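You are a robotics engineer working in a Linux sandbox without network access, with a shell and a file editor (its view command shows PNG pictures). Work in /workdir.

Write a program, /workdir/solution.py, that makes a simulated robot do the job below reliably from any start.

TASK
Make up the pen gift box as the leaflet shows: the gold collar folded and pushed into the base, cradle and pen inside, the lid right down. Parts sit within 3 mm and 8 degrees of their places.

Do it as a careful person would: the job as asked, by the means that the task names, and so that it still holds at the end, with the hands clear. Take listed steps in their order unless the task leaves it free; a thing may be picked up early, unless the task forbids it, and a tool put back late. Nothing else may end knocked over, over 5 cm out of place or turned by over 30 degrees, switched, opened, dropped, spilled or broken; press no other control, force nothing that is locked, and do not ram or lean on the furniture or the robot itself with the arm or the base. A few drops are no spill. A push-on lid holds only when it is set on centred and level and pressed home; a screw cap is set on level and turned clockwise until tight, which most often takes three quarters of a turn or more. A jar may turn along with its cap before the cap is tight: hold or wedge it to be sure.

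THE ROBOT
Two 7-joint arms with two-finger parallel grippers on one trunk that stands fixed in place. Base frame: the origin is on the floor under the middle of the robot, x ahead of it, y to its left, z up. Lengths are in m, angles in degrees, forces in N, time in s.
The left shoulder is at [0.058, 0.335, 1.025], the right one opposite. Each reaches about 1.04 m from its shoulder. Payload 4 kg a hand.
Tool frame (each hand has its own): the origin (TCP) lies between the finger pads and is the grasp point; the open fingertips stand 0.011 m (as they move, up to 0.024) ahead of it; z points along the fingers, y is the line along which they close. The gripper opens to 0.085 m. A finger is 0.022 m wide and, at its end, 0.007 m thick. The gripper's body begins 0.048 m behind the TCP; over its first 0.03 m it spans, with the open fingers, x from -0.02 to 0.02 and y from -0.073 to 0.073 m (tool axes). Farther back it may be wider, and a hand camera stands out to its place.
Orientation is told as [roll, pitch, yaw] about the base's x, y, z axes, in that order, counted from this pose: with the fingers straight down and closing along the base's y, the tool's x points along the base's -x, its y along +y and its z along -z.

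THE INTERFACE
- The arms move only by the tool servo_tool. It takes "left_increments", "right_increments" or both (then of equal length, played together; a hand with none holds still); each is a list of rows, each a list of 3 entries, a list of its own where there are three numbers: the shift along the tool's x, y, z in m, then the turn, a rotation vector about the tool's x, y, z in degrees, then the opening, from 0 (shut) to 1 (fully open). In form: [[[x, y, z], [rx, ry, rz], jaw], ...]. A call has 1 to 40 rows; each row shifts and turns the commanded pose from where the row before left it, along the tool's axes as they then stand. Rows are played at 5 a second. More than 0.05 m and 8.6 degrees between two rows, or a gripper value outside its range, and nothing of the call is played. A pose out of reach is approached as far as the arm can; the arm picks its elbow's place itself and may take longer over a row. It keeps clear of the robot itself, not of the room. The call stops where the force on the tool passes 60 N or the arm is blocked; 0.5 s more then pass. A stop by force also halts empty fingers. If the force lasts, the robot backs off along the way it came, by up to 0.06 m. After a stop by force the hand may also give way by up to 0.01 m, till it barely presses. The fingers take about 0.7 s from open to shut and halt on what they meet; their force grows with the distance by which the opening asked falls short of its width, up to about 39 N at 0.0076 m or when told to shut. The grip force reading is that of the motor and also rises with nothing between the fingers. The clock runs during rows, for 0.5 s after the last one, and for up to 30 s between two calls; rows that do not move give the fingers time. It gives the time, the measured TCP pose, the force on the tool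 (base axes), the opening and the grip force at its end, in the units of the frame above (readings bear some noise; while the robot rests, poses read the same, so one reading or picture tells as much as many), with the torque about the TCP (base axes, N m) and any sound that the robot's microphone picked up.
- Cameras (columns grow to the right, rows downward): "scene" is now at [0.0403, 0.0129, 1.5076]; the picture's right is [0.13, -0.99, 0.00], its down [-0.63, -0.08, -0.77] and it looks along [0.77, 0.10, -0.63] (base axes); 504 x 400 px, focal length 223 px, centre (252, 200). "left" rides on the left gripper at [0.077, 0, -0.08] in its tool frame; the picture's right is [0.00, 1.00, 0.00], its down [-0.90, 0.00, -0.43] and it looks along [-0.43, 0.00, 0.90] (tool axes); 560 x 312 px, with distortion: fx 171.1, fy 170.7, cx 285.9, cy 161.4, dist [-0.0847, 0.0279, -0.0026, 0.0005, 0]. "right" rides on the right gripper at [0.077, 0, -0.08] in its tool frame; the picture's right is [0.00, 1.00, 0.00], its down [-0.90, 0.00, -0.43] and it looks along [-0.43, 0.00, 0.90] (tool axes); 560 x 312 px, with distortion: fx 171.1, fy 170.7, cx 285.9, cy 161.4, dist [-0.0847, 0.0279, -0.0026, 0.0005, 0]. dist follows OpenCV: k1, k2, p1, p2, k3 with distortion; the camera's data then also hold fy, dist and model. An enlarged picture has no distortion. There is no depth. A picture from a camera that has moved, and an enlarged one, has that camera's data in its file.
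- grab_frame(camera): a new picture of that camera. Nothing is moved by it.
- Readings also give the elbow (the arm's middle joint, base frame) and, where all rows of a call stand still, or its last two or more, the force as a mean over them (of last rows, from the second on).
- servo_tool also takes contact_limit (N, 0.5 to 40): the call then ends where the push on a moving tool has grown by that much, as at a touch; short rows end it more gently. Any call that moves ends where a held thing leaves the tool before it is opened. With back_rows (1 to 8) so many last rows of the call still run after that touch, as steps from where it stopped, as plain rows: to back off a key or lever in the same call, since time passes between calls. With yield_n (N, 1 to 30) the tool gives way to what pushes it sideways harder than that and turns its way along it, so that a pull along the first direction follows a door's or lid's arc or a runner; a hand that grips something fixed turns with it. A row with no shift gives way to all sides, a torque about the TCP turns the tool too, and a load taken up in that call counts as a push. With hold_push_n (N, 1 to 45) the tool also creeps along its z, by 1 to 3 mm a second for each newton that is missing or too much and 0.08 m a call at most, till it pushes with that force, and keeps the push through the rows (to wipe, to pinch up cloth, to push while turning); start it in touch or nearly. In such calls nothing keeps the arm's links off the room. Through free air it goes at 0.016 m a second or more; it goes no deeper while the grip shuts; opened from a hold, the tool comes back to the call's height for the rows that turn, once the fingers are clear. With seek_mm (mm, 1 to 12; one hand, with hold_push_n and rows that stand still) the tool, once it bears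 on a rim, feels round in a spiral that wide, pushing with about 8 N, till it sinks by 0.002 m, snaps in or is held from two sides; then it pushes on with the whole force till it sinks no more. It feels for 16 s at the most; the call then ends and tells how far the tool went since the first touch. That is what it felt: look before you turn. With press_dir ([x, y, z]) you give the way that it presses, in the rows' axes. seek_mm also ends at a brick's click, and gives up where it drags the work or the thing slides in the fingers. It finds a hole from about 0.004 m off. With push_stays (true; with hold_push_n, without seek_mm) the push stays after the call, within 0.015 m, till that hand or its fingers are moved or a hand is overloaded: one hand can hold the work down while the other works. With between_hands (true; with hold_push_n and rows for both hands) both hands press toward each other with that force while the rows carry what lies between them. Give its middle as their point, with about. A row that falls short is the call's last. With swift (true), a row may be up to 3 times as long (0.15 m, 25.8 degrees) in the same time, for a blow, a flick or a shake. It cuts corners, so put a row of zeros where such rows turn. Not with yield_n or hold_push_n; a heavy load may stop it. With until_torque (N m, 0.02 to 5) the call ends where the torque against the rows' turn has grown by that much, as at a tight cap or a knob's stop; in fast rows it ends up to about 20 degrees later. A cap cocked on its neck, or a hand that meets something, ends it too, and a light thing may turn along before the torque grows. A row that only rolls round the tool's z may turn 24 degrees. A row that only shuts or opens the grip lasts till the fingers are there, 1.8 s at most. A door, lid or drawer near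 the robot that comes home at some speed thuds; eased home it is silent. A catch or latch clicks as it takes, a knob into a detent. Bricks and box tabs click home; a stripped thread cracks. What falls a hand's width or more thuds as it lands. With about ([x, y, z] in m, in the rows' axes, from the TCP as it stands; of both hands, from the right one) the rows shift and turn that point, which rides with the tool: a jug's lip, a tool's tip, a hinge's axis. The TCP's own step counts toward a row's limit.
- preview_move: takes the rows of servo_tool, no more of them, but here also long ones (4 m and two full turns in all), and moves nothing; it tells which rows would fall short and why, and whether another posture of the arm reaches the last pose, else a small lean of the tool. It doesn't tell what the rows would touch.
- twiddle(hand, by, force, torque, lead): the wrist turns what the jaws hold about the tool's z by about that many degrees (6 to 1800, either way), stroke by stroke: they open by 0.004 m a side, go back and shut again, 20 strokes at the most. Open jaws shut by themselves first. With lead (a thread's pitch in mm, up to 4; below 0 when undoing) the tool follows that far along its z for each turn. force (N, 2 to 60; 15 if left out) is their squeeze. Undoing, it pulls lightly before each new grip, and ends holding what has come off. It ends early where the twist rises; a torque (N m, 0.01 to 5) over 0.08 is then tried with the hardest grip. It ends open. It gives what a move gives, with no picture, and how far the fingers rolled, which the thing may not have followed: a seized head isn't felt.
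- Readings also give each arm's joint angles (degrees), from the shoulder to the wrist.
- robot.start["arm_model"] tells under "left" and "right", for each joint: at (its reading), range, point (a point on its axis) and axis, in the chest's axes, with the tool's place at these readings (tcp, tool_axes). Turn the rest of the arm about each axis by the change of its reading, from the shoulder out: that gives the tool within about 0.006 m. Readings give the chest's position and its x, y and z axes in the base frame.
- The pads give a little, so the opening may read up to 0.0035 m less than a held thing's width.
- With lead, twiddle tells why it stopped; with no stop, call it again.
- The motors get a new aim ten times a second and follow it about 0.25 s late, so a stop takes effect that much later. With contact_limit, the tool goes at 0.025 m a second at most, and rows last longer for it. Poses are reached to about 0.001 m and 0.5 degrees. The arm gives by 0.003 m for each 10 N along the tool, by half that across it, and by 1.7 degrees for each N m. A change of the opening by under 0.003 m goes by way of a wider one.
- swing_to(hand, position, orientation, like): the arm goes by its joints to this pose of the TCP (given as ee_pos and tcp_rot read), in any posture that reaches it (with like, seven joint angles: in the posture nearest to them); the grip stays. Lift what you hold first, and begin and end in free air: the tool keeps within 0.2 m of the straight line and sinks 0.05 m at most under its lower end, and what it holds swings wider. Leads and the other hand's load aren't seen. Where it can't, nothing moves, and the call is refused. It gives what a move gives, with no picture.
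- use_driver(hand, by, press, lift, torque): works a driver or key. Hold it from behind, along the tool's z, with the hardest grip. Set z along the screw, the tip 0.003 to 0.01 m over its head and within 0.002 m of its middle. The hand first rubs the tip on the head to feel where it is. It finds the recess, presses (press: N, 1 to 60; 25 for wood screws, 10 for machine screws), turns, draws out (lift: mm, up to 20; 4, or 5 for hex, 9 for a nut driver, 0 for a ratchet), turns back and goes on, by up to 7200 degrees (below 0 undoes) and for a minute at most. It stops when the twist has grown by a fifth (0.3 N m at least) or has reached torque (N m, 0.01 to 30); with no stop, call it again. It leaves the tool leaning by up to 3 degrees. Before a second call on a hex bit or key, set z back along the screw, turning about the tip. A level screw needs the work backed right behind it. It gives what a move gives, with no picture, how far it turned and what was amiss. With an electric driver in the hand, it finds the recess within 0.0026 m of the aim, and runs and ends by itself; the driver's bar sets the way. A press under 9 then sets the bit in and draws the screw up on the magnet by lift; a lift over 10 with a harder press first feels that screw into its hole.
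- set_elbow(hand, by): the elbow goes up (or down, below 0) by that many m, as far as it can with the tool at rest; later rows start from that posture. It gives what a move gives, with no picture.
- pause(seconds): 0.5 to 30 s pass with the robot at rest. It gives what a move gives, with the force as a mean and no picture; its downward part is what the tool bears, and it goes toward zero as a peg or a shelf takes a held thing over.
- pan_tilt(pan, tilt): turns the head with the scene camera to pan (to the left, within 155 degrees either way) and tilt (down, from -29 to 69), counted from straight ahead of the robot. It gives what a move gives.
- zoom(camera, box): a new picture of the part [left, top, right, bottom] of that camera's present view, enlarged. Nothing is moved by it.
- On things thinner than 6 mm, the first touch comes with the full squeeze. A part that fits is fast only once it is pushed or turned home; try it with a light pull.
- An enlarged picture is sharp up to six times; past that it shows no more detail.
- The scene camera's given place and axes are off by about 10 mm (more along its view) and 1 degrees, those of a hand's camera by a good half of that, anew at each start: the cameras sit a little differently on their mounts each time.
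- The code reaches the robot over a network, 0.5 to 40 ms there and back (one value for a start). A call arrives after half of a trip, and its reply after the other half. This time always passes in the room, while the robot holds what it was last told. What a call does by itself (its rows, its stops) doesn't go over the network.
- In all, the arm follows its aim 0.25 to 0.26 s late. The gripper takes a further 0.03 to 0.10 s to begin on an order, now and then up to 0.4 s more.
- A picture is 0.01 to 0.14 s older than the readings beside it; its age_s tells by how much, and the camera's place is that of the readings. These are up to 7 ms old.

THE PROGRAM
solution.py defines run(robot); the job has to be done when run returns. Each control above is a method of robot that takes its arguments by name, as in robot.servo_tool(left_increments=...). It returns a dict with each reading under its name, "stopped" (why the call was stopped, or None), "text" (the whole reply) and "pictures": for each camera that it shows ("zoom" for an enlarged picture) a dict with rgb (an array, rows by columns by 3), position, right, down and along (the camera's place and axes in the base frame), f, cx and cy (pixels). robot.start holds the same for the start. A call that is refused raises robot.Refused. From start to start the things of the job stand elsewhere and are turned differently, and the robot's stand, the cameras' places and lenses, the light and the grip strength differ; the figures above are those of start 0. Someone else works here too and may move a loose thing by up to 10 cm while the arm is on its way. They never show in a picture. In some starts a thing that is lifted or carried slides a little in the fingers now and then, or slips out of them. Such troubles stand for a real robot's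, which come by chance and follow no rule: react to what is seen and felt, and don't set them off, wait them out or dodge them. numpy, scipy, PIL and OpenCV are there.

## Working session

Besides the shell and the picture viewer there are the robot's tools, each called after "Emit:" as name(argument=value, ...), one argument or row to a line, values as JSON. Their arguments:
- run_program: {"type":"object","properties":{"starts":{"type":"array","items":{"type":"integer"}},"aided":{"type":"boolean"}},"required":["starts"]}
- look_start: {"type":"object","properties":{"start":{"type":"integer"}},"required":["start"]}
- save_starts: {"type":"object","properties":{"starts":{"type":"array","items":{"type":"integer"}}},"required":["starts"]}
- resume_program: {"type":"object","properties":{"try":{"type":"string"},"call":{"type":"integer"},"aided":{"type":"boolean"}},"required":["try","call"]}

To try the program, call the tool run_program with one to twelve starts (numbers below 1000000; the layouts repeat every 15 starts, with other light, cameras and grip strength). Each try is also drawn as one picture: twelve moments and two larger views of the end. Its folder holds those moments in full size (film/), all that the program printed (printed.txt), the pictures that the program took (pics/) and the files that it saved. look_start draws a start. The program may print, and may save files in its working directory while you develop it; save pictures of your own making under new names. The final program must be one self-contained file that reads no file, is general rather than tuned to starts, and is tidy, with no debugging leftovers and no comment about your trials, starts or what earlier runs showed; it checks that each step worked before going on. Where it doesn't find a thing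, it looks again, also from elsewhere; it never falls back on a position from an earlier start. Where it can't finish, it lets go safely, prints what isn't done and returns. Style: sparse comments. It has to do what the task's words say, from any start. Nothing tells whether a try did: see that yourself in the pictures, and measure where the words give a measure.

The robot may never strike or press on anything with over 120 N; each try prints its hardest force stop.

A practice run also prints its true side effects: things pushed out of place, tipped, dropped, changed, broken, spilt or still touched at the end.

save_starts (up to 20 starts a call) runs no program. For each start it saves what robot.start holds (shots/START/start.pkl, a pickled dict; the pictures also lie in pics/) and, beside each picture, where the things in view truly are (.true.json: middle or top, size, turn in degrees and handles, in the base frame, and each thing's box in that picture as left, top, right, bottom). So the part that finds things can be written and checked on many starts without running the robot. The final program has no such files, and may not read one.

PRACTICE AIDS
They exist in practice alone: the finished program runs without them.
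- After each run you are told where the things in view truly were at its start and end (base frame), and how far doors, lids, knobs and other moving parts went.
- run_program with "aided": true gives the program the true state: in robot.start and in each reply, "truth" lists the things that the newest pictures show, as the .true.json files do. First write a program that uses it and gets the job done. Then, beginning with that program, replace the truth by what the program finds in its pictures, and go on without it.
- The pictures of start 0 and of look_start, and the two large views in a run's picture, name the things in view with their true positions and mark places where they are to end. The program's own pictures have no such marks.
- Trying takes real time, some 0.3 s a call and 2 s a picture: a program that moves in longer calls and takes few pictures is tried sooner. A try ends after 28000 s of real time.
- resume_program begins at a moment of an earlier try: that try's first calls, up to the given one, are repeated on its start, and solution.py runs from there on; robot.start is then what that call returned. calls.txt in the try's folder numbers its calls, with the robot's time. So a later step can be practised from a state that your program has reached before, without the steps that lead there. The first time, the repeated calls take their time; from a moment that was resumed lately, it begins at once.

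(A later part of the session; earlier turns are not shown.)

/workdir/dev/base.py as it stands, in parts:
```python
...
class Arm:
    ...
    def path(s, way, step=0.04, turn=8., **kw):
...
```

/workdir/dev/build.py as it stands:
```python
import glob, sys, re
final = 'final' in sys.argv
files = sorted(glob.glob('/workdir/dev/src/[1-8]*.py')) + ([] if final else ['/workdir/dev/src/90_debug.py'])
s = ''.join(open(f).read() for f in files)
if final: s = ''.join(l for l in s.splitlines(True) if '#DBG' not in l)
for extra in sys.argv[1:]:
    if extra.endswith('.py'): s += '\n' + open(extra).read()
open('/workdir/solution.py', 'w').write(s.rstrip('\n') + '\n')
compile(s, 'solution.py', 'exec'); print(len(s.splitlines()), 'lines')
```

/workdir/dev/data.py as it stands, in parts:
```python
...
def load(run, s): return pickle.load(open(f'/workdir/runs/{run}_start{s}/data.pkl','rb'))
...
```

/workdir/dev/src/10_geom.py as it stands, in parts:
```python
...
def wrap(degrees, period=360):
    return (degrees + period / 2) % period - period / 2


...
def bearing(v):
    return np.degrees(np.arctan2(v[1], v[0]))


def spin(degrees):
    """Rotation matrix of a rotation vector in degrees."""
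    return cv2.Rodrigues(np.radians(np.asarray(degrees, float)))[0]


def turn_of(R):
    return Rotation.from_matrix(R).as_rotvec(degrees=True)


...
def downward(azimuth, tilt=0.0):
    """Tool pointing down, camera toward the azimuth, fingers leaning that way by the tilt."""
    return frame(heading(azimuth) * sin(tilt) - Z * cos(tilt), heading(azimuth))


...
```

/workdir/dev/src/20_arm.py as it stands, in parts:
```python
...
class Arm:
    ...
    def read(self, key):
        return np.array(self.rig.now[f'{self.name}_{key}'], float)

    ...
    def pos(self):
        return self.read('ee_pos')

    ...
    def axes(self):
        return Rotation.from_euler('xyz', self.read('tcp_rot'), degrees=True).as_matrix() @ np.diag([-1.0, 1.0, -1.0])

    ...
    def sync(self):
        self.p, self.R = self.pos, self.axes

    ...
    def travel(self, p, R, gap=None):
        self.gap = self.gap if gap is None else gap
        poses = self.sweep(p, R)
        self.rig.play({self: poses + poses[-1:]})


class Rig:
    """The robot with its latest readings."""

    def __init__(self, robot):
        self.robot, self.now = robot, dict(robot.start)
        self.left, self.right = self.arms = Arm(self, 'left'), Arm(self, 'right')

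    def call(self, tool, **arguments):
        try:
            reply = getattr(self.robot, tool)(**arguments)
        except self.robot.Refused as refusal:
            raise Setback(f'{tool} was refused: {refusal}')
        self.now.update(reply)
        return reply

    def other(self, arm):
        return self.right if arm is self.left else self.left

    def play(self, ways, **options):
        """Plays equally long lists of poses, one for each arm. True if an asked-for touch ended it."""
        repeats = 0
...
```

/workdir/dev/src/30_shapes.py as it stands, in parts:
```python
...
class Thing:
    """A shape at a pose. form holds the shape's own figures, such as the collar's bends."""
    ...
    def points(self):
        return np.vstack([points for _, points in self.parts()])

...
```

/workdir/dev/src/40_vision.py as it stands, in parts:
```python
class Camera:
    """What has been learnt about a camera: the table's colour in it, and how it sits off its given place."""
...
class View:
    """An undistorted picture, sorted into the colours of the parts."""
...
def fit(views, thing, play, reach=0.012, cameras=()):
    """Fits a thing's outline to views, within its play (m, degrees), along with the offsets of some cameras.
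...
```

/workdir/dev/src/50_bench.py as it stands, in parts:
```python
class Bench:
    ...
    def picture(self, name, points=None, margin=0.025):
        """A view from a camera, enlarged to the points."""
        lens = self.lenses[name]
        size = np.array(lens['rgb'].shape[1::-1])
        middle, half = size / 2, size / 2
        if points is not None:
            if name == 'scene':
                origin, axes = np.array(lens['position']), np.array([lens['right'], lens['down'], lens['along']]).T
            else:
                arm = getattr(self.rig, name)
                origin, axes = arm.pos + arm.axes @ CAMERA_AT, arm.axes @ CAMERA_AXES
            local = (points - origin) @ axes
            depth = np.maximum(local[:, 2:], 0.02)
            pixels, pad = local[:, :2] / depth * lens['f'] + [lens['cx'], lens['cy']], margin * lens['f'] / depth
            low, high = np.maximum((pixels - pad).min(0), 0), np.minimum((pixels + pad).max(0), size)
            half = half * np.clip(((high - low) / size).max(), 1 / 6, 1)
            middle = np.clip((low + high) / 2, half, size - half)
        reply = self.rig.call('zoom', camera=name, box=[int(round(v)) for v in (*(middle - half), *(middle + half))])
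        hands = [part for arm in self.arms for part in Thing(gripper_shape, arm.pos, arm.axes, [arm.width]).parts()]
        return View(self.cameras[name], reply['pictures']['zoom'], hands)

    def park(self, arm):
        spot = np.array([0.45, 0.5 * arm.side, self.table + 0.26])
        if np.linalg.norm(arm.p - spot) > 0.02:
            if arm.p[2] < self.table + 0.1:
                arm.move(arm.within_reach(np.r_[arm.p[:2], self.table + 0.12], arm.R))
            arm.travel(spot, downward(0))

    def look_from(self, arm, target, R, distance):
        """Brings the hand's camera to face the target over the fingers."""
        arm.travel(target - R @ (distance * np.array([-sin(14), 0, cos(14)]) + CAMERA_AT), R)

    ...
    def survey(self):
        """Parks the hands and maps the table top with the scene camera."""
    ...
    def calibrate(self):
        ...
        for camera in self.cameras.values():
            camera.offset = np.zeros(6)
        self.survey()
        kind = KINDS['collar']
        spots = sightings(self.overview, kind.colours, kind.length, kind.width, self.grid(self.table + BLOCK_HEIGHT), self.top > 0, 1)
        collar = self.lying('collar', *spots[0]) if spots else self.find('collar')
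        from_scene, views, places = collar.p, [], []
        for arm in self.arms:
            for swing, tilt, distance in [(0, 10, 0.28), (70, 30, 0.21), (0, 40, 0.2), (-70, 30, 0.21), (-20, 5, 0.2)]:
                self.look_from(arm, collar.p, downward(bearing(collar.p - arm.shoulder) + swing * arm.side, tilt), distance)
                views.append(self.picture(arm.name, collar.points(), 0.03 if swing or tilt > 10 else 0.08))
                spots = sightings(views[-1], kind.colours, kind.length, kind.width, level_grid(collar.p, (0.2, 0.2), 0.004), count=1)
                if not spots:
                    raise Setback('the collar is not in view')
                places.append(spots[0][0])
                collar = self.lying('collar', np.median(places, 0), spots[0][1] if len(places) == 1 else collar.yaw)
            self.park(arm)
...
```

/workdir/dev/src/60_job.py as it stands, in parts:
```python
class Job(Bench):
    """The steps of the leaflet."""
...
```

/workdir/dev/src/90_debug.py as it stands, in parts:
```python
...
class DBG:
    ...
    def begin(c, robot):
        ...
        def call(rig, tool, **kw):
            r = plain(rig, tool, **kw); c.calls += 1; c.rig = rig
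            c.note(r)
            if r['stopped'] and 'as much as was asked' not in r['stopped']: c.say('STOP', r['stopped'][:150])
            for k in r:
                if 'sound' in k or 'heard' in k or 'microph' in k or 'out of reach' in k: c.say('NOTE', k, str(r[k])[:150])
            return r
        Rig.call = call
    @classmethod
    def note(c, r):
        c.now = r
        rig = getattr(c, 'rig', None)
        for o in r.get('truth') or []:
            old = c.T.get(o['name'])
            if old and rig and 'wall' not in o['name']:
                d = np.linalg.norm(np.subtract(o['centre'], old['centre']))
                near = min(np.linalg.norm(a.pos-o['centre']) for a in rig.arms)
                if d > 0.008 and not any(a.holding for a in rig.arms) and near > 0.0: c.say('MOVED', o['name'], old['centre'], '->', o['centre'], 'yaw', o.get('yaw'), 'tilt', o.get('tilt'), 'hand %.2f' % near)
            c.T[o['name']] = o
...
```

View /workdir/runs/013_start1/film.png

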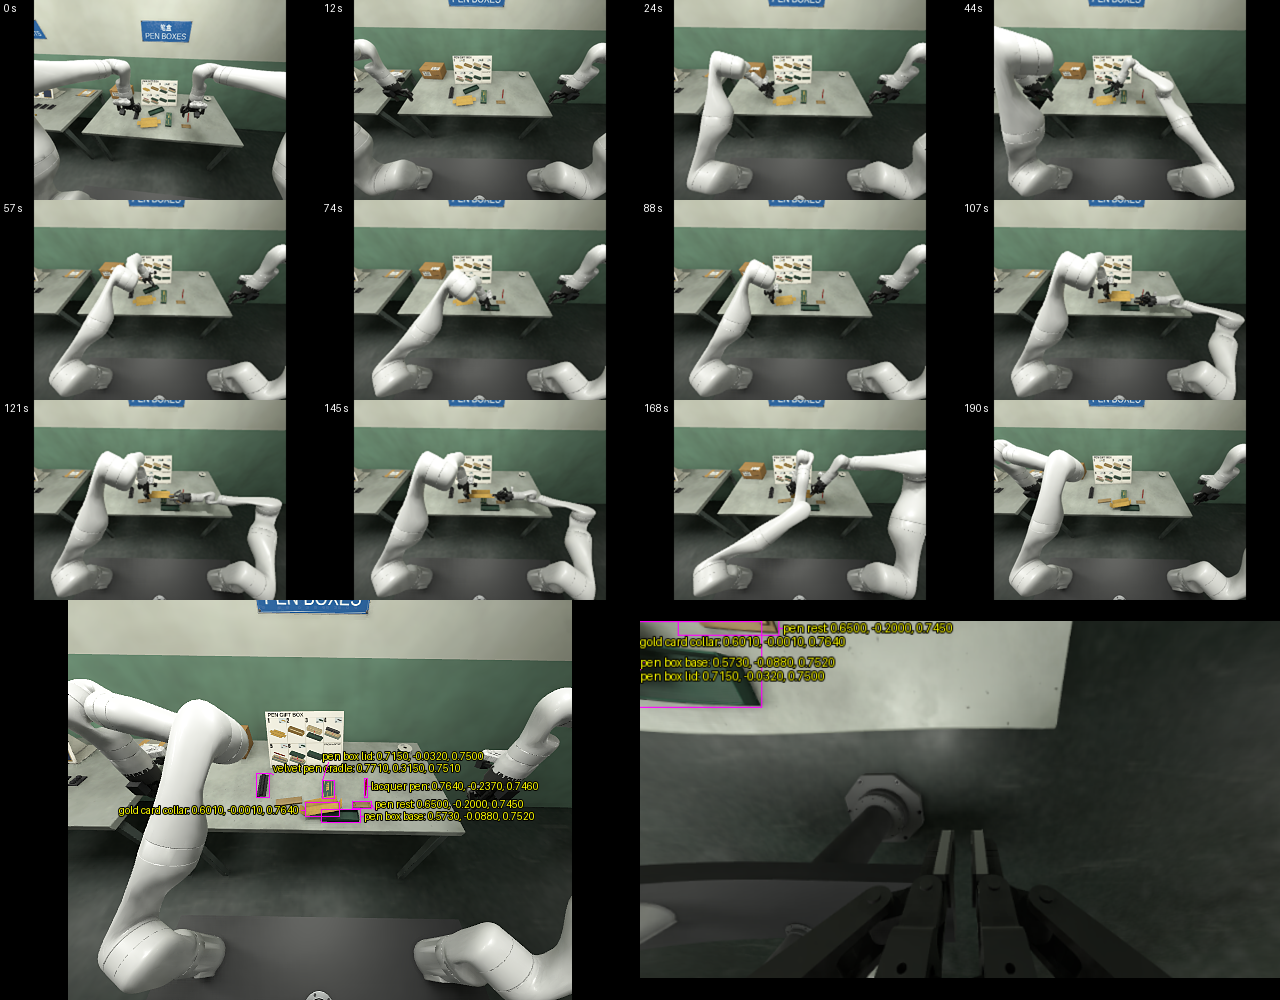

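```bash
cd /workdir && cat dev/e6.py; cat dev/base.py | sed -n 1,140p
```

```text
def run(robot):
    b = Bot(robot); L, R = b.L, b.Rt
    T = b.truth
    o = T['pen box base']; c = np.array(o['centre']); u = hdir(o['yaw']); u *= -np.sign(u[1])
    G = tilted(u, 25); p = np.array([c[0], c[1], 0.767])
    R.go([0.5, -0.35, 1.0])
    L.travel([0.6, 0.2, 0.95], G)
    L.go(p+[0, 0, 0.06]); L.go(p, step=0.02); L.go(jaw=0.053/0.085); L.go(n=2); L.show('grip')
    L.go(p+[0, 0, 0.06], step=0.02)
    W = np.array([0.555, -0.02, 0.767])
    L.travel(W+[0, 0, 0.06], tilted(-Y, 25)); L.go(W, step=0.02); L.go(jaw=1); L.go(W+[0, 0, 0.08]); b.tell('base')
    o = T['gold card collar']; c = np.array(o['centre']); u = hdir(o['yaw']); u *= np.sign(u[1])
    p = c+u*0.103; p[2] = 0.7635
    L.travel(p+[0, 0, 0.05], tilted(-u, 0), 0.8)
    L.go(p, step=0.02); L.go(jaw=0.041/0.085, n=6); L.go(n=2); L.show('grip'); b.tell('collar')
    dz = L.pos[2]-0.7528
    L.go(p+[0, 0, 0.05], step=0.01)
    u = Y
    c = np.array([0.6, 0.0, 0.885])
    L.travel(c+u*0.103+Z*dz, tilted(-u, 0)); L.fix(); L.show(); b.tell('collar')
    def pose(side, phi, uu):
        d = side*X*np.cos(np.radians(phi))+Z*np.sin(np.radians(phi))
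        return c+side*X*0.025+d*0.021+u*uu, frame(u, d*side)
    p, G = pose(-1, 0, -0.13)
    R.travel(p+Z*0.05-u*0.03, G, 0.45); R.go(p); R.show()
    for side, top, hold in [(-1, 110, 0), (1, 110, 15)]:
        R.go(*pose(side, 0, -0.13), 0.35); R.fix()
        R.go(*pose(side, 0, -0.088), step=0.015)
        R.go(jaw=0, n=6); R.show('pinch')
        R.path([(*pose(side, phi, -0.088), None) for phi in range(5, top+1, 5)]); R.show(); b.tell('collar')
        if hold: b.call('pause', seconds=hold)
        R.path([(*pose(side, phi, -0.088), None) for phi in range(top-5, 55, -5)])
        R.go(jaw=0.2, n=3)
        R.go(R.p-u*0.06); b.tell('collar')
    def tab(side, phi, r=0.034):
        k, s = cs(phi); d = side*u*k+Z*s
        return c+side*u*0.082+d*r, frame(-d, X), None
    R.go(*tab(-1, 0, 0.075)[:2], 0.45); R.fix()
    R.go(*tab(-1, 0)[:2], step=0.015); R.go(jaw=0, n=6); R.show('tab 2'); b.tell('collar')
    L.go(jaw=0.8, n=3); L.go(L.p+Z*0.04+u*0.04); b.tell('collar')
    L.travel(*tab(1, 0, 0.09)[:2], 0.45); L.fix(); b.tell('collar')
    L.go(*tab(1, 0)[:2], step=0.015); L.go(jaw=0, n=6); L.show('tab 1'); b.tell('collar')
    def sweep(a0, a1, b0, b1):
        n = int(max(abs(a1-a0), abs(b1-b0))/5)
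        b.both([tab(1, a0+(a1-a0)*(i+1)/n) for i in range(n)], [tab(-1, b0+(b1-b0)*(i+1)/n) for i in range(n)])
        L.show(); R.show(); b.tell('collar'); print(L.joints, R.joints)
    sweep(0, 55, 0, 115); b.call('zoom', camera='scene', box=[190, 130, 340, 290])
    sweep(55, 115, 115, 55); sweep(115, 60, 55, 60)
    R.go(jaw=0.2, n=3); R.go(*tab(-1, 60, 0.09)[:2]); b.tell('collar'); b.grab('left')
    R.go(R.p-Y*0.1)
    o = T['pen box base']; cb = np.array(o['centre']); cb[2] = 0.764
    b.peek(R, cb, 130)
    L.go(L.p+cb+Z*0.02-c, step=0.02); b.tell('collar', 'base'); L.show()
    L.go(L.p-Z*0.02, step=0.005); b.tell('collar', 'base'); L.show()
    L.go(jaw=0.2, n=4); b.tell('collar', 'base')
    L.go(L.p-L.R[:, 2]*0.05, step=0.015); b.tell('collar', 'base')
    L.travel(cb+[0, 0, 0.09], tilted(X, 0), 0.9); b.peek(L, cb, 130); b.tell('collar', 'base')
    L.go([cb[0], cb[1], 0.785], step=0.02); L.fix(); L.show()
    for z in np.arange(0.778, 0.745, -0.003):
        L.go([cb[0], cb[1], z], n=2); L.show(round(z, 3)); b.tell('collar')
        if L.force[2] > 40: break
    L.go(L.p+Z*0.01); L.go([cb[0], cb[1], 0.85], step=0.02); b.peek(L, cb, 130); b.peek(R, cb, 70); b.tell('collar', 'base')
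import numpy as np, cv2
from scipy.spatial.transform import Rotation as Rot
np.set_printoptions(precision=4, suppress=True, linewidth=160)
DOWN = np.diag([-1., 1., -1.])
Z = np.array([0, 0, 1.])
def rpy(roll=0., pitch=0., yaw=0.):
    return Rot.from_euler('xyz', [roll, pitch, yaw], degrees=True).as_matrix() @ DOWN
def rz(a): return Rot.from_euler('z', a, degrees=True).as_matrix()
def unit(v): v = np.asarray(v, float); return v/np.linalg.norm(v)
def rot(axis, a): return Rot.from_rotvec(unit(axis)*np.radians(a)).as_matrix()
def frame(z, x):
    z = unit(z); x = unit(np.asarray(x, float)-z*(z@x)); return np.c_[x, np.cross(z, x), z]
def hdir(a): return np.array([np.cos(np.radians(a)), np.sin(np.radians(a)), 0])
class Kin:
    def __init__(s, m, chest):
        s.q0 = np.radians(m['at']); s.lo, s.hi = np.radians(m['range']).T
        s.lo[6], s.hi[6] = -99, 99
        s.pt = np.array(m['point'])+chest; s.ax = np.array(m['axis']); s.ax /= np.linalg.norm(s.ax, axis=1)[:, None]
        s.tcp = np.array(m['tcp'])+chest; s.R = np.array(m['tool_axes']).T
    def fk(s, q):
        Rs = Rot.from_rotvec(s.ax*(q-s.q0)[:, None]).as_matrix()
        R = np.eye(3); t = np.zeros(3); P = []; A = []
        for i in range(7):
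            P.append(R@s.pt[i]+t); A.append(R@s.ax[i])
            t = t+R@(s.pt[i]-Rs[i]@s.pt[i]); R = R@Rs[i]
        return R@s.tcp+t, R@s.R, np.array(P), np.array(A)
    def ik(s, p, R, q, it=40):
        q = np.array(q, float)
        for _ in range(it):
            p1, R1, P, A = s.fk(q)
            e = np.r_[p-p1, 0.3*Rot.from_matrix(R@R1.T).as_rotvec()]
            if np.linalg.norm(e) < 5e-4: break
            J = np.r_[np.cross(A, p1-P).T, 0.3*A.T]
            for _ in range(2):
                dq = J.T@np.linalg.solve(J@J.T+1e-4*np.eye(6), e)
                bad = ((q+dq > s.hi) | (q+dq < s.lo)); J[:, bad] = 0
                if not bad.any(): break
            q = np.clip(q+dq*min(1, 0.3/max(1e-9, np.abs(dq).max())), s.lo, s.hi)
        return q, np.linalg.norm(e)
class Arm:
    def __init__(s, bot, name):
        s.bot, s.name = bot, name
        s.kin = Kin(bot.last['arm_model'][name], np.array(bot.last['chest position']))
        s.sync(); s.jaw = min(1., bot.last[name+'_width']/0.085)
    def sync(s):
        s.p, s.R = s.pos, s.rot
    pos = property(lambda s: np.array(s.bot.last[s.name+'_ee_pos']))
    rot = property(lambda s: rpy(*s.bot.last[s.name+'_tcp_rot']))
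    force = property(lambda s: np.array(s.bot.last[s.name+'_ft_force']))
    torque = property(lambda s: np.array(s.bot.last[s.name+'_torque']))
    width = property(lambda s: s.bot.last[s.name+'_width'])
    grip = property(lambda s: s.bot.last[s.name+'_gripper_force'])
    joints = property(lambda s: s.bot.last[s.name+'_joint angles'])
    def rows(s, way, step=0.04, turn=8., ):
        rows = []; p, R, j = s.p, s.R, s.jaw
        for w in way:
            p1 = p if w[0] is None else np.asarray(w[0], float)
            R1 = R if w[1] is None else w[1]
            j1 = j if w[2] is None else w[2]
            rv = Rot.from_matrix(R.T @ R1).as_rotvec()
            n = int(max(1, np.ceil(np.linalg.norm(p1-p)/step-1e-6), np.ceil(np.degrees(np.linalg.norm(rv))/turn-1e-6), w[3] if len(w) > 3 else 1))
            for k in range(n):
                Rk = R @ Rot.from_rotvec(rv*k/n).as_matrix()
                rows.append([(Rk.T @ (p1-p)/n).tolist(), np.degrees(rv/n).tolist(), float(np.clip(j+(j1-j)*(k+1)/n, 0, 1))])
            p, R, j = p1, R1, j1
        return rows, (p, R, j)
    def path(s, way, step=0.04, turn=8., **kw):
        rows, end = s.rows(way, step, turn)
        for i in range(0, len(rows), 40):
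            r = s.bot.call('servo_tool', **{s.name+'_increments': rows[i:i+40]}, **kw)
            short = [k+': '+str(r[k]) for k in r if 'out of reach' in k]
            if r['stopped'] or short:
                print('  stopped:', r['stopped'], short); s.sync(); s.jaw = rows[i:i+40][-1][2]
                return r
        s.p, s.R, s.jaw = end
        return r
    def go(s, p=None, R=None, jaw=None, n=1, **kw):
        return s.path([(p, R, jaw, n)], **kw)
    def plan(s, p, R):
        p = np.asarray(p, float)
        c = np.cross(s.R[:, 2], R[:, 2]); ang = np.arctan2(np.linalg.norm(c), s.R[:, 2]@R[:, 2])
        sw = c/max(1e-9, np.linalg.norm(c))*ang
        M = (Rot.from_rotvec(sw).as_matrix()@s.R).T@R
        phi = np.degrees(np.arctan2(M[1, 0], M[0, 0]))
        def pose(t, phi): return s.p+(p-s.p)*t, Rot.from_rotvec(sw*t).as_matrix()@s.R@rz(phi*t)
        q = np.radians(s.joints)
        for t in np.linspace(0, 1, 7)[1:]: q, e = s.kin.ik(*pose(t, phi), q)
        sign = np.sign(s.kin.ax[6]@s.kin.R[:, 2])
        k = np.round(q[6]/(2*np.pi)); q[6] -= k*2*np.pi; phi -= k*360*sign
        n = int(max(1, np.ceil(np.linalg.norm(p-s.p)/0.04), np.ceil(np.hypot(np.degrees(ang), phi)/8.)))
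        return [(*pose((i+1)/n, phi), None) for i in range(n)], np.degrees(q), e
    def travel(s, p, R, jaw=None):
        way, q, e = s.plan(p, R)
        way[0] = (*way[0][:2], jaw)
        r = s.path(way, step=0.05, turn=8.5)
        print('   travel predicted', q.round(), round(e, 4), 'got', s.joints)
        return r
    def fix(s):
        p, R = s.p, s.R
        s.sync(); s.go(p, R, n=2)
    def show(s, tag=''):
        e = Rot.from_matrix(s.rot @ s.R.T).as_rotvec(degrees=True)
        print(f'[{s.bot.n}] {tag} {s.name[0]} pos', s.pos, 'err', np.round((s.pos-s.p)*1e3, 1), 'rot', np.round(e, 1), 'F', s.force, 'T', s.torque, 'w', s.width, 'g', s.grip)
class Bot:
    def __init__(s, robot, model=None):
        s.robot = robot; s.last = dict(robot.start); s.n = 0; s.truth = {}
        s.last.setdefault('arm_model', model)
        s.note(robot.start)
        s.L, s.Rt = Arm(s, 'left'), Arm(s, 'right')
    def note(s, r):
        for o in r.get('truth') or []: s.truth[o['name']] = o
    def call(s, f, **kw):
        r = getattr(s.robot, f)(**kw); s.n += 1
        s.last.update(r); s.note(r)
        for k in r:
            if 'sound' in k or 'heard' in k or 'microph' in k: print('   ', k, r[k])
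        return r
    def zoom(s, cam, pic, P, half):
        d = np.asarray(P)-pic['position']
        u = pic['cx']+pic['f']*d@pic['right']/(d@pic['along']); v = pic['cy']+pic['f']*d@pic['down']/(d@pic['along'])
        h, w = pic['rgb'].shape[:2]
        hw = half; hh = half*h/w
        u = np.clip(u, hw, w-hw); v = np.clip(v, hh, h-hh)
        return s.call('zoom', camera=cam, box=[int(u-hw), int(v-hh), int(u+hw), int(v+hh)])['pictures']['zoom']
    def peek(s, arm, P, half=70):
        pic = dict(position=arm.pos+arm.rot@[0.077, 0, -0.08], right=arm.rot[:, 1], down=arm.rot@[-0.902, 0, -0.431], along=arm.rot@[-0.431, 0, 0.902], f=171, cx=286, cy=161, rgb=np.zeros((312, 560)))
        return s.zoom(arm.name, pic, P, half)
    def grab(s, cam):
        return s.call('grab_frame', camera=cam)['pictures'][cam]
    def walls(s):
        return {k.split()[3]: o['now'] for k, o in s.truth.items() if 'wall' in k}
    def tell(s, *names):
        for n in names:
            for k, o in s.truth.items():
                if k.endswith(n): print('    ', n, o['centre'], 'yaw', o.get('yaw'), 'tilt', o.get('tilt'), o.get('foot_top_z'), s.walls() if n == 'collar' else '')
    def both(s, wl, wr, **kw):
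        (a, ea), (c, ec) = s.L.rows(wl, 0.05, 8.5), s.Rt.rows(wr, 0.05, 8.5)
        assert len(a) == len(c), (len(a), len(c))
        r = s.call('servo_tool', left_increments=a, right_increments=c, **kw)
        short = [k+': '+str(r[k]) for k in r if 'out of reach' in k]
```

```bash
cd /workdir && python3 - <<'E'
import re
p='dev/src/90_debug.py'; s=open(p).read()
s=s.replace("            c.note(r)\n            if r['stopped']", """            c.note(r)
            if 'left_joint angles' in r and tool != 'zoom':
                fr = [f.name for f in traceback.extract_stack() if f.name not in ('call', 'play', 'run', 'work', '<module>')][-3:]
                with open('joints.txt', 'a') as f: f.write('%d %s L %s e %s R %s e %s\\n' % (c.calls, '>'.join(fr).ljust(40), np.round(r['left_joint angles']).astype(int), np.array(r['left_elbow']), np.round(r['right_joint angles']).astype(int), np.array(r['right_elbow'])))
            if r['stopped']""")
s=s.replace("        c.now = r\n", "        if 'clock' in r: c.now = r\n")
open(p,'w').write(s)
E
python3 dev/build.py
```

```text
1351 lines
```

Emit:
run_program(
  starts=[1],
  aided=true,
)

```text
start 1: the program ran to its end; ended at 50 s after 27 calls; force stops 0; side effects: none; picture: runs/014_start1/film.png
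truly, at the start (base frame, m): pen box base middle [0.817, 0.106, 0.752], turned 122.0 degrees; gold card collar middle [0.658, 0.16, 0.753], turned -80.0 degrees; velvet pen cradle middle [0.771, 0.315, 0.751], turned -175.0 degrees; lacquer pen middle [0.764, -0.237, 0.746], turned -12.0 degrees; pen box lid middle [0.715, -0.032, 0.75], turned 177.0 degrees; pen rest middle [0.65, -0.2, 0.745], turned -90.0 degrees; gold card collar left wall middle [0.641, 0.258, 0.753], turned to -0.0 degrees (shut 90.0, open 0.0); gold card collar front wall middle [0.617, 0.153, 0.753], turned to -0.0 degrees (shut 90.0, open 0.0); gold card collar back wall middle [0.699, 0.168, 0.753], turned to -0.0 degrees (shut 90.0, open 0.0); gold card collar right wall middle [0.675, 0.063, 0.753], turned to -0.0 degrees (shut 90.0, open 0.0)
truly, at the end (base frame, m): pen box base middle [0.817, 0.106, 0.752], turned 122.0 degrees; gold card collar middle [0.658, 0.16, 0.753], turned -80.0 degrees; velvet pen cradle middle [0.771, 0.315, 0.751], turned -175.0 degrees; lacquer pen middle [0.764, -0.237, 0.746], turned -12.0 degrees; pen box lid middle [0.715, -0.032, 0.75], turned 177.0 degrees; gold card collar left wall middle [0.641, 0.258, 0.753], turned to -0.0 degrees (shut 90.0, open 0.0); pen rest middle [0.65, -0.2, 0.745], turned -90.0 degrees
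truly, parts that move: gold card collar left wall turns from 90 (shut) to 0 (open) degrees: -0 at the start, -0 to -0 on the way, -0 at the end; gold card collar front wall turns from 90 (shut) to 0 (open) degrees: -0 at the start, -0 to -0 on the way, -0 at the end; gold card collar back wall turns from 90 (shut) to 0 (open) degrees: -0 at the start, -0 to -0 on the way, -0 at the end; gold card collar right wall turns from 90 (shut) to 0 (open) degrees: -0 at the start, -0 to -0 on the way, -0 at the end
[0 0s] ===== cameras
[27 50s] #1 collar left [658.09 160.59 751.66] tilt [0. 0.] [ 0. -0.  0. -0.] m [1.   0.99 0.99 0.99 1.   1.   0.99 1.   0.98 0.31] err [ 0.1  0.6 -0.6] yaw -0.1 walls {'l': 0, 'f': 0, 'b': 0, 'r': 0}
cameras: the views of the collar do not agree
      at work:1261 > calibrate:770
Not done: cameras
[27 50s] end
```

```bash
cd /workdir && ls runs/014_start1 runs/014_start1/pics; cat runs/014_start1/joints.txt; cat tile.py
```

```text
runs/014_start1:
calls.txt
film
film.png
fit001_0.jpg
fits.pkl
joints.txt
pics
printed.txt
solution.py

runs/014_start1/pics:
000_left.json
000_left.png
000_right.json
000_right.png
000_scene.json
000_scene.png
006_scene.json
006_scene.png
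007_zoom.json
007_zoom.png
009_zoom.json
009_zoom.png
012_zoom.json
012_zoom.png
014_zoom.json
014_zoom.png
017_zoom.json
017_zoom.png
019_zoom.json
019_zoom.png
023_zoom.json
023_zoom.png
026_zoom.json
026_zoom.png
028_zoom.json
028_zoom.png
031_zoom.json
031_zoom.png
033_zoom.json
033_zoom.png
1 survey>park>travel                       L [-16  18  11  93  -4  69  27] e [0.19 0.37 1.43] R [ -6  32 -45  76  22  80 142] e [ 0.28 -0.36  1.38]
2 survey>park>travel                       L [-16  18  11  93  -4  69  27] e [0.19 0.37 1.43] R [-24  18  -1  93   0  69  24] e [ 0.18 -0.39  1.42]
3 _run_code>calibrate>survey               L [-16  18  11  93  -4  69  27] e [0.19 0.37 1.43] R [-24  18  -1  93   0  69  24] e [ 0.18 -0.39  1.42]
6 calibrate>look_from>travel               L [15 36  1 78 -1 56  1] e [0.3  0.27 1.37] R [-24  18  -1  93   0  69  24] e [ 0.18 -0.39  1.42]
8 calibrate>look_from>travel               L [ 57  55  39  75  -1  56 -86] e [0.26 0.04 1.26] R [-24  18  -1  93   0  69  24] e [ 0.18 -0.39  1.42]
10 calibrate>look_from>travel               L [ 41  41  36 131  36 -34 -44] e [0.27 0.15 1.34] R [-24  18  -1  93   0  69  24] e [ 0.18 -0.39  1.42]
12 calibrate>look_from>travel               L [  8  53  30  74 124 -74 -57] e [0.4  0.29 1.27] R [-24  18  -1  93   0  69  24] e [ 0.18 -0.39  1.42]
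14 calibrate>look_from>travel               L [  40   53   56   78  132  -69 -125] e [0.32 0.12 1.27] R [-24  18  -1  93   0  69  24] e [ 0.18 -0.39  1.42]
16 calibrate>park>travel                    L [  24   33   77   95  147  -79 -123] e [0.28 0.24 1.37] R [-24  18  -1  93   0  69  24] e [ 0.18 -0.39  1.42]
17 calibrate>look_from>travel               L [  24   33   77   95  147  -79 -123] e [0.28 0.24 1.37] R [ 37  63 -13  23  12  85  -2] e [ 0.36 -0.11  1.22]
19 calibrate>look_from>travel               L [  24   33   77   95  147  -79 -123] e [0.28 0.24 1.37] R [ 60  71  15  27  16  80 -89] e [0.26 0.02 1.16]
21 calibrate>look_from>travel               L [  24   33   77   95  147  -79 -123] e [0.28 0.24 1.37] R [ 47  46  12  99  53  -9 -58] e [ 0.27 -0.11  1.31]
23 calibrate>look_from>travel               L [  24   33   77   95  147  -79 -123] e [0.28 0.24 1.37] R [ 12  82 -79  24  48  85  75] e [ 0.47 -0.25  1.09]
25 calibrate>look_from>travel               L [  24   33   77   95  147  -79 -123] e [0.28 0.24 1.37] R [ 30  72 -52  24  48  87  11] e [ 0.41 -0.14  1.15]
27 calibrate>park>travel                    L [  24   33   77   95  147  -79 -123] e [0.28 0.24 1.37] R [-62  30 -61  92  27  74  -2] e [ 0.15 -0.52  1.39]
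import sys, cv2, numpy as np
def tile(files, out, cols=2, scale=1.0, label=True):
    ims=[cv2.imread(f) if isinstance(f,str) else f for f in files]
    h=max(i.shape[0] for i in ims); w=max(i.shape[1] for i in ims)
    rows=(len(ims)+cols-1)//cols
    T=np.zeros((rows*h,cols*w,3),np.uint8)
    for k,i in enumerate(ims):
        i=i.copy()
        if label and isinstance(files[k],str): cv2.putText(i,'/'.join(files[k].split('/')[-3::2]),(3,12),0,0.4,(0,255,255),1)
        T[k//cols*h:k//cols*h+i.shape[0],k%cols*w:k%cols*w+i.shape[1]]=i
    if scale!=1: T=cv2.resize(T,None,fx=scale,fy=scale,interpolation=cv2.INTER_AREA if scale<1 else cv2.INTER_CUBIC)
    cv2.imwrite(out,T)
if __name__=='__main__':
    tile(sys.argv[4:],sys.argv[1],int(sys.argv[2]),float(sys.argv[3]))
```

```bash
cd /workdir && python3 tile.py /tmp/a.png 3 1 runs/014_start1/pics/0{23,26,28,31,33}_zoom.png; cat runs/014_start1/pics/033_zoom.json; cat runs/014_start1/calls.txt | tail -8
```

```text
{"position": [0.6649, 0.183, 0.9496], "right": [0.8631, -0.5051, -0.0003], "down": [-0.4735, -0.8094, 0.3474], "along": [-0.1757, -0.2997, -0.9377], "f": 230.1, "cx": 285.2, "cy": 229.5, "age_s": 0.098}20 36.6 s zoom
21 39.3 s servo_tool
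22 39.3 s zoom
23 43.3 s servo_tool
24 43.4 s zoom
25 45.6 s servo_tool
26 45.6 s zoom
27 50.3 s servo_tool
```

View /tmp/a.png

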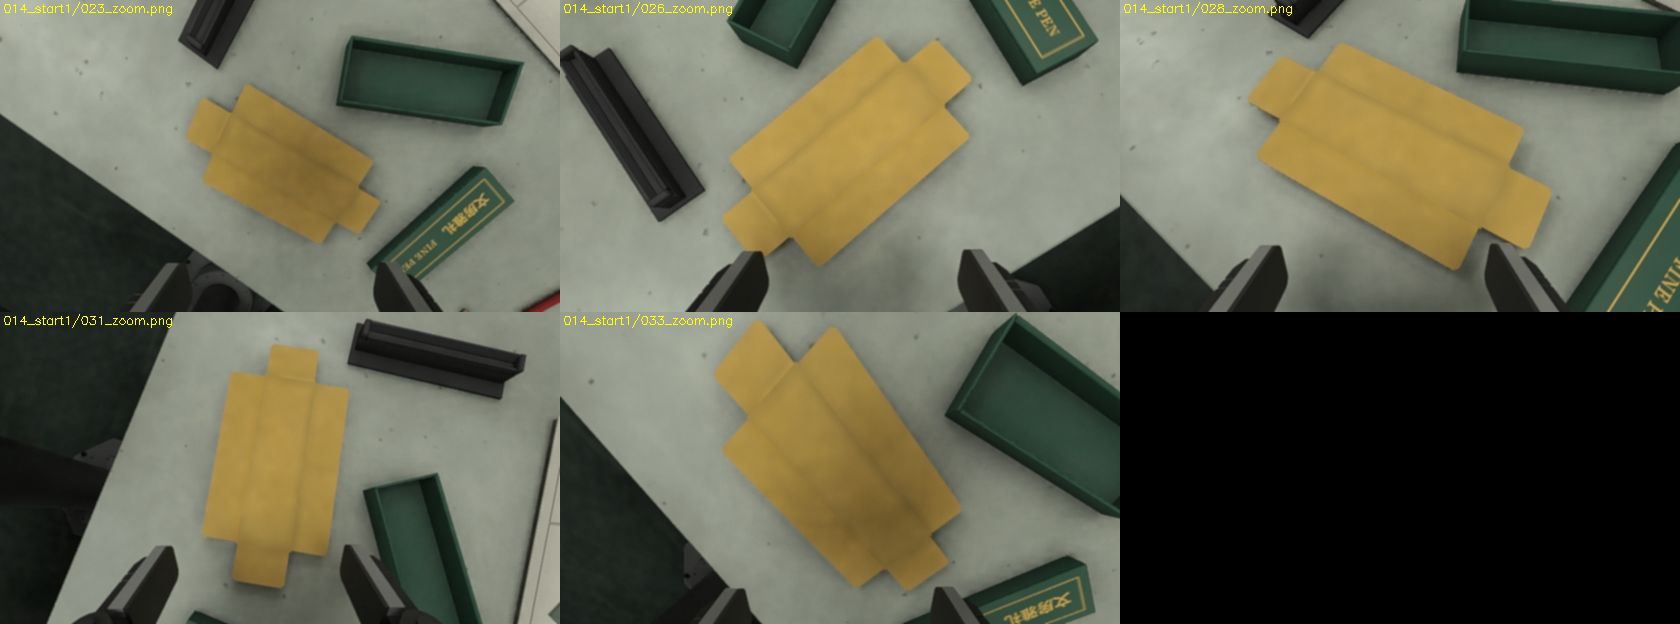

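```bash
cd /workdir && cat dev/lib.py; cat > /tmp/t.py <<'E'
import sys; sys.path.insert(0,'/workdir/dev')
from lib import *
import json
d='/workdir/runs/014_start1/pics/'
cams={n:Camera(n) for n in ('left','right')}
def V(n,cam):
    j=json.load(open(d+'%03d_zoom.json'%n)); j['rgb']=cv2.imread(d+'%03d_zoom.png'%n)[...,::-1]; print(n,j['age_s']); return View(cams[cam],j)
views=[V(n,'left') for n in (9,12,14,17,19)]+[V(n,'right') for n in (23,26,28,31,33)]
cams['left'].offset=np.array([7.57e-3,-2.87e-3,5.11e-3,-.34,.46,-.56]); cams['right'].offset=np.array([3.43e-3,1.93e-3,8.96e-3,-.02,-.4,.51])
g=Thing(collar_shape,[.658,.16,.752],spin(-80*Z),np.zeros(4))
for v in views:
    t=fit([v],g,[.01,.01,.006,0,0,8,0,0,0,0]); print((t.p-g.p)*1e3,wrap(t.yaw+80),t.match)
E
python3 /tmp/t.py
```

```text
import glob, numpy as np
from dev.data import *
for f in sorted(glob.glob('/workdir/dev/src/[1-8]*.py')): exec(compile(open(f).read(), f, 'exec'))
np.set_printoptions(precision=2, suppress=True, linewidth=200)
def axes_of(now, n): return Rotation.from_euler('xyz', now[n+'_tcp_rot'], degrees=True).as_matrix() @ np.diag([-1.0, 1.0, -1.0])
def mkview(d, cams):
    way = []
    for n in ('left', 'right'):
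        way += Thing(gripper_shape, d['now'][n+'_ee_pos'], axes_of(d['now'], n), [d['now'][n+'_width']]).parts()
    return View(cams[d['cam']], d['pic'], way)
def draw(view, things=(), k=None, scale=2, occl=False):
    im = cv2.resize(view.rgb.astype(np.uint8), None, fx=scale, fy=scale, interpolation=cv2.INTER_CUBIC)
    def P(uv): return tuple(int(x) for x in ((np.array(uv)+0.5)*scale-0.5)*16)
    if occl:
        for _, pts in view.in_the_way:
            h = cv2.convexHull(np.clip(view.project(pts), -2000, 2000).astype('f4'))[:, 0]
            cv2.polylines(im, [np.array([P(x) for x in h])], True, (0, 120, 255), 1, cv2.LINE_AA, 4)
    for t in things:
        m = outline(view, t.parts(), 0.0); parts = t.parts()
        for r in m:
            g = borders(view, parts[int(r[5])][0], r[None, 6:], r[None, 3:5], 3)[0]
            cv2.circle(im, P(r[6:]), 14, (0, 255, 0) if abs(g) < 0.6 else (0, 255, 255) if abs(g) < 1.3 else (255, 0, 255), -1, cv2.LINE_AA, 4)
    return im
def true_thing(T, name, shape, form=()):
    o = T[name]; h = {'collar': 0.00075}.get(name.split()[-1], o['size'][2]/2)
    return Thing(shape, np.array(o['centre'])-Z*h, spin(o['yaw']*Z), form)
9 0.101
12 0.117
14 0.125
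17 0.127
19 0.122
23 0.122
26 0.115
28 0.102
31 0.127
33 0.098
[0.27 0.62 0.51] 0.01474277979849603 1.0
[-0.28  0.49  0.31] -0.1236354846044776 0.9491525423728814
[-0.29  0.37 -0.09] -0.05566023244466578 0.9960474308300395
[-0.64  0.54  0.47] -0.1752618329694826 1.0
[0.25 0.73 0.33] -0.04758594854575904 1.0
[0.17 0.92 0.57] -0.0853849715718411 1.0
[0.12 0.8  0.55] 0.002409571736848193 0.9623430962343096
[0.22 0.7  0.39] -0.11445752964237954 0.9847908745247148
[1.07 0.16 0.99] -0.1202075048390725 0.9951456310679612
[-1.57  0.58 -0.17] 0.00043124245664216687 0.9922480620155039
```

```bash
cd /workdir && cat > dev/x1.py <<'E'
def run(robot):
    DBG.begin(robot)
    j = Job(robot); j.survey()
    o = DBG.T['gold card collar']
    g = Thing(collar_shape, np.array(o['centre'])-Z*0.00075, spin(o['yaw']*Z), np.zeros(4))
    for arm in j.arms:
        for swing, tilt, distance in [(0, 10, 0.28), (70, 30, 0.21), (0, 25, 0.2), (-70, 30, 0.21), (-20, 5, 0.2)]:
            j.look_from(arm, g.p, downward(bearing(g.p - arm.shoulder) + swing * arm.side, tilt), distance)
            print(arm.name, arm.read('joint angles'))
            for k in range(3):
                v = j.picture(arm.name, g.points(), 0.03)
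                t = fit([v], g, [.01,.01,.01,0,0,8,0,0,0,0], 0.025)
                print('   ', (arm.pos-arm.p)*1e3, turn_of(arm.axes@arm.R.T), 'cam', v.origin*1e3, 'fit', (t.p-g.p)*1e3, round(t.match, 2))
                j.rig.call('pause', seconds=0.5)
        j.park(arm)
        print(arm.read('joint angles'))
        r = j.rig.call('swing_to', hand=arm.name, position=arm.p.tolist(), orientation=[0, 0, 180], like=[-20, 18, 0, 93, 0, 69, 25])
        print(r['text'][:600]); print(arm.read('joint angles'), arm.pos-arm.p); arm.sync()
E
python3 dev/build.py dev/x1.py
```

```text
1370 lines
```

Emit:
run_program(
  starts=[1],
  aided=true,
)

```text
start 1: the program ran to its end; ended at 88 s after 79 calls; force stops 0; side effects: none; picture: runs/015_start1/film.png
truly, at the start (base frame, m): pen box base middle [0.817, 0.106, 0.752], turned 122.0 degrees; gold card collar middle [0.658, 0.16, 0.753], turned -80.0 degrees; velvet pen cradle middle [0.771, 0.315, 0.751], turned -175.0 degrees; lacquer pen middle [0.764, -0.237, 0.746], turned -12.0 degrees; pen box lid middle [0.715, -0.032, 0.75], turned 177.0 degrees; pen rest middle [0.65, -0.2, 0.745], turned -90.0 degrees; gold card collar left wall middle [0.641, 0.258, 0.753], turned to -0.0 degrees (shut 90.0, open 0.0); gold card collar front wall middle [0.617, 0.153, 0.753], turned to -0.0 degrees (shut 90.0, open 0.0); gold card collar back wall middle [0.699, 0.168, 0.753], turned to -0.0 degrees (shut 90.0, open 0.0); gold card collar right wall middle [0.675, 0.063, 0.753], turned to -0.0 degrees (shut 90.0, open 0.0)
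truly, at the end (base frame, m): pen box base middle [0.817, 0.106, 0.752], turned 122.0 degrees; gold card collar middle [0.658, 0.16, 0.753], turned -80.0 degrees; velvet pen cradle middle [0.771, 0.315, 0.751], turned -175.0 degrees; lacquer pen middle [0.764, -0.237, 0.746], turned -12.0 degrees; pen box lid middle [0.715, -0.032, 0.75], turned 177.0 degrees; gold card collar left wall middle [0.641, 0.258, 0.753], turned to -0.0 degrees (shut 90.0, open 0.0); pen rest middle [0.65, -0.2, 0.745], turned -90.0 degrees
truly, parts that move: gold card collar left wall turns from 90 (shut) to 0 (open) degrees: -0 at the start, -0 to -0 on the way, -0 at the end; gold card collar front wall turns from 90 (shut) to 0 (open) degrees: -0 at the start, -0 to -0 on the way, -0 at the end; gold card collar back wall turns from 90 (shut) to 0 (open) degrees: -0 at the start, -0 to -0 on the way, -0 at the end; gold card collar right wall turns from 90 (shut) to 0 (open) degrees: -0 at the start, -0 to -0 on the way, -0 at the end
8.8, 23.3]
right_elbow: [0.1776, -0.3892, 1.4239]
chest position: [-0.00
[-22.2  18.4   2.2  93.1  -0.8  68.6  24.7] [-0. -0. -0.]
right [ 36.5  60.4 -12.7  28.4  11.8  82.   -2.9]
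    [0.27 0.03 0.19] [-0.36 -0.03  0.04] cam [ 673.1  173.1 1032.4] fit [1.66 5.   8.02] 1.0
    [ 0.27 -0.07  0.09] [-0.29 -0.11  0.04] cam [ 673.2  172.9 1032.5] fit [1.76 5.09 8.23] 1.0
    [ 0.27 -0.07 -0.01] [-0.29 -0.11  0.04] cam [ 673.2  172.9 1032.4] fit [1.72 5.15 8.26] 1.0
right [ 60.4  71.4  15.4  26.8  15.6  80.3 -88.1]
    [-0.07  0.34  0.77] [ 0.02 -0.13  0.34] cam [600.2 177.8 956. ] fit [1.94 1.91 8.84] 0.99
    [0.03 0.34 0.87] [ 0.02 -0.13  0.34] cam [600.4 177.8 956.2] fit [2.17 1.9  9.12] 1.0
    [0.03 0.34 0.97] [ 0.02 -0.13  0.34] cam [600.4 177.8 956.2] fit [2.16 1.91 9.13] 1.0
right [ 29.7  49.5 -18.   77.5  26.7  31.3 -19. ]
    [-0.68 -0.04 -0.43] [-0.15 -0.39  0.12] cam [627.2 136.  949.4] fit [-0.    3.44  9.17] 1.0
    [-0.78  0.16 -0.63] [-0.15 -0.39  0.02] cam [627.1 136.2 949.2] fit [-0.08  3.51  9.18] 1.0
    [-0.78  0.16 -0.53] [-0.15 -0.39  0.02] cam [627.1 136.2 949.3] fit [-0.07  3.51  9.2 ] 1.0
right [ 13.5  78.3 -56.8  22.8  25.5  82.7  79.6]
    [-0.64  0.39  0.37] [0.09 0.03 0.19] cam [663.7 100.8 955.4] fit [-2.73  1.55  9.03] 1.0
    [-0.74  0.59  0.37] [ 0.   -0.    0.09] cam [663.7 101.  955.5] fit [-2.42  1.31  9.27] 1.0
    [-0.74  0.59  0.27] [ 0.   -0.    0.09] cam [663.7 101.  955.4] fit [-2.41  1.31  9.22] 1.0
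right [ 31.7  69.9 -33.7  24.8  30.3  84.1  14.6]
    [-0.22  0.02 -0.58] [-0.06 -0.31  0.07] cam [666.1 181.9 950. ] fit [-0.44  6.21  6.95] 1.0
    [-0.42  0.12 -0.08] [-0.06 -0.31  0.07] cam [665.9 181.9 950.8] fit [0.16 6.16 7.9 ] 0.99
    [-0.42  0.12 -0.18] [-0.06 -0.31  0.07] cam [665.9 181.9 950.6] fit [0.19 6.16 7.82] 0.99
[-41.5  20.3 -24.8  92.7   9.1  68.8  14.6]
clock: 87.6
left_ee_pos: [0.4499, 0.5, 0.9997]
left_tcp_rot: [0.1, 0.0, 179.9]
left_ft_force: [0.3, -0.8, -0.8]
left_torque: [0.01, 0.01, 0.01]
left_width: 0.0853
left_gripper_force: 0.1
left_joint angles: [-22.2, 18.4, 2.2, 93.1, -0.8, 68.6, 24.7]
left_elbow: [0.1799, 0.3825, 1.4231]
right_ee_pos: [0.4495, -0.4997, 0.9996]
right_tcp_rot: [0.1, 0.0, 179.9]
right_ft_force: [0.9, 0.0, 0.4]
right_torque: [-0.04, 0.01, 0.0]
right_width: 0.0853
right_gripper_force: 0.2
right_joint angles: [-23.1, 18.3, 0.7, 93.1, -0.1, 68.5, 23.7]
right_elbow: [0.1811, -0.3855, 1.4243]
chest position: [-0.0001, 0.0
[-23.1  18.3   0.7  93.1  -0.1  68.5  23.7] [-0.  0. -0.]
```

```bash
cd /workdir && grep -v "^ \|:" runs/015_start1/printed.txt; grep -A3 "^left \[" runs/015_start1/printed.txt | grep fit | cut -c50-; cat dev/layouts.py; python3 dev/layouts.py 2>/dev/null | head -40
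```

```text
left [16.1 34.6  0.8 79.6 -0.6 55.9  1.1]
left [ 57.8  54.5  38.7  75.7  -0.7  54.9 -86.9]
left [ 10.8  33.4  -6.8 110.4  18.2  11.8 -16.6]
left [-33.   66.6 -62.6  72.1  29.2  59.9  69.2]
left [ -4.4  48.5 -34.7  75.8  28.1  59.1   2.9]
[-46.9  21.6 -32.8  92.   12.3  69.8  11.9]
[-22.2  18.4   2.2  93.1  -0.8  68.6  24.7] [-0. -0. -0.]
right [ 36.5  60.4 -12.7  28.4  11.8  82.   -2.9]
right [ 60.4  71.4  15.4  26.8  15.6  80.3 -88.1]
right [ 29.7  49.5 -18.   77.5  26.7  31.3 -19. ]
right [ 13.5  78.3 -56.8  22.8  25.5  82.7  79.6]
right [ 31.7  69.9 -33.7  24.8  30.3  84.1  14.6]
[-41.5  20.3 -24.8  92.7   9.1  68.8  14.6]
[-23.1  18.3   0.7  93.1  -0.1  68.5  23.7] [-0.  0. -0.]
6.7  155.9 1029.4] fit [2.65 9.6  6.02] 0.99
 676.4  156.4 1029.7] fit [2.58 9.5  5.9 ] 1.0
 676.5  156.4 1029.6] fit [2.68 9.5  5.95] 0.99
622.3 114.6 954.2] fit [-8.57  4.66  5.86] 0.97
622.4 114.6 954.2] fit [-8.67  4.61  5.77] 0.98
622.4 114.7 954.1] fit [-8.65  4.69  5.69] 0.98
620.8 171.3 948.9] fit [0.66 9.32 5.66] 0.99
621.  171.4 948.5] fit [0.79 9.67 5.57] 0.99
621.  171.3 948.6] fit [0.82 9.57 5.56] 1.0
654.2 217.5 952.9] fit [8.26 3.37 5.21] 1.0
654.2 217.3 953.1] fit [8.47 3.07 5.47] 1.0
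654.2 217.3 953. ] fit [8.48 3.08 5.46] 1.0
. 142. 950.] fit [5.55 7.35 5.71] 0.99
.9 142.1 950. ] fit [5.55 7.34 5.62] 0.99
.9 142.1 950. ] fit [5.55 7.34 5.62] 0.99
import json, glob, pickle, numpy as np, cv2
def truth(s):
    T={}
    for f in sorted(glob.glob(f'shots/{s}/pics/*.true.json')):
        for o in json.load(open(f))['things']: T[o['name']]=o
    return T
ims=[]
for s in range(15):
    st=pickle.load(open(f'shots/{s}/start.pkl','rb'))
    T=truth(s)
    S=450.; W,H=int(1.1*S),int(0.6*S)
    def px(p): return (int((0.55-p[1])*S),int((1.02-p[0])*S))
    pic=st['pictures']['scene']
    yy,xx=np.mgrid[0:H,0:W]
    P=np.stack([1.02-yy/S,0.55-xx/S,np.full(xx.shape,0.74)],-1)-np.array(pic['position'])
    d=P@np.array(pic['along'])
    u=pic['cx']+pic['f']*(P@np.array(pic['right']))/d; v=pic['cy']+pic['f']*(P@np.array(pic['down']))/d
    im=cv2.remap(np.ascontiguousarray(pic['rgb'][...,::-1]),u.astype('f4'),v.astype('f4'),cv2.INTER_LINEAR)
    for n,o in T.items():
        if 'wall' in n: continue
        a,b=o['size'][:2]
        if 'collar' in n: a,b=0.23,0.116
        c=np.array(o['centre'][:2]); t=np.radians(o['yaw']); u=np.array([np.cos(t),np.sin(t)]); v=np.array([-u[1],u[0]])
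        cv2.polylines(im,[np.array([px(c+i*a/2*u+j*b/2*v) for i,j in[(1,1),(1,-1),(-1,-1),(-1,1)]])],True,{'base':(0,255,0),'collar':(0,255,255),'cradle':(255,0,255),'pen':(0,0,255),'lid':(255,255,0),'rest':(0,128,255)}[n.split()[-1]],1)
    for x in (0.5,0.7): cv2.line(im,px((x,0.55)),px((x,-0.55)),(255,0,0),1)
    cv2.line(im,px((0.4,0)),px((1.1,0)),(255,0,0),1)
    cv2.putText(im,str(s),(5,20),0,0.7,(0,255,255),2)
    ims.append(im)
cv2.imwrite('/tmp/t.png',np.vstack([np.hstack(ims[i:i+3]) for i in range(0,15,3)]))
```

```bash
cd /workdir && python3 - <<'E'
p='dev/src/50_bench.py'; s=open(p).read()
s=s.replace("""        lens = self.lenses[name]
        size = np.array(lens['rgb'].shape[1::-1])
""","""        lens = self.lenses[name]
        self.rig.rest()
        size = np.array(lens['rgb'].shape[1::-1])
""")
s=s.replace("""            arm.travel(spot, downward(0))
""","""            arm.travel(spot, downward(0))
            arm.unwind([-20, 18, 0, 93, 0, 69, 25])
""")
s=s.replace("(0, 40, 0.2)","(0, 20, 0.2)")
open(p,'w').write(s)
p='dev/src/20_arm.py'; s=open(p).read()
s=s.replace("""        self.rig.play({self: poses + poses[-1:]})

""","""        self.rig.play({self: poses + poses[-1:]})

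    def unwind(self, posture):
        \"\"\"Brings the joints back toward a posture that leaves them room, with the tool where it is.\"\"\"
        if np.abs(self.read('joint angles') - posture).max() > 20:
            self.rig.call('swing_to', hand=self.name, position=self.pos.tolist(), orientation=self.read('tcp_rot').tolist(), like=list(posture))
            self.sync()

""")
s=s.replace("""        self.robot, self.now = robot, dict(robot.start)
""","""        self.robot, self.now, self.still = robot, dict(robot.start), True
""")
s=s.replace("""        self.now.update(reply)
        return reply
""","""        self.now.update(reply)
        self.still = tool in ('pause', 'zoom', 'grab_frame')
        return reply

    def rest(self):
        if not self.still:
            self.call('pause', seconds=0.5)
""")
open(p,'w').write(s)
E
python3 dev/build.py
```

```text
1364 lines
```

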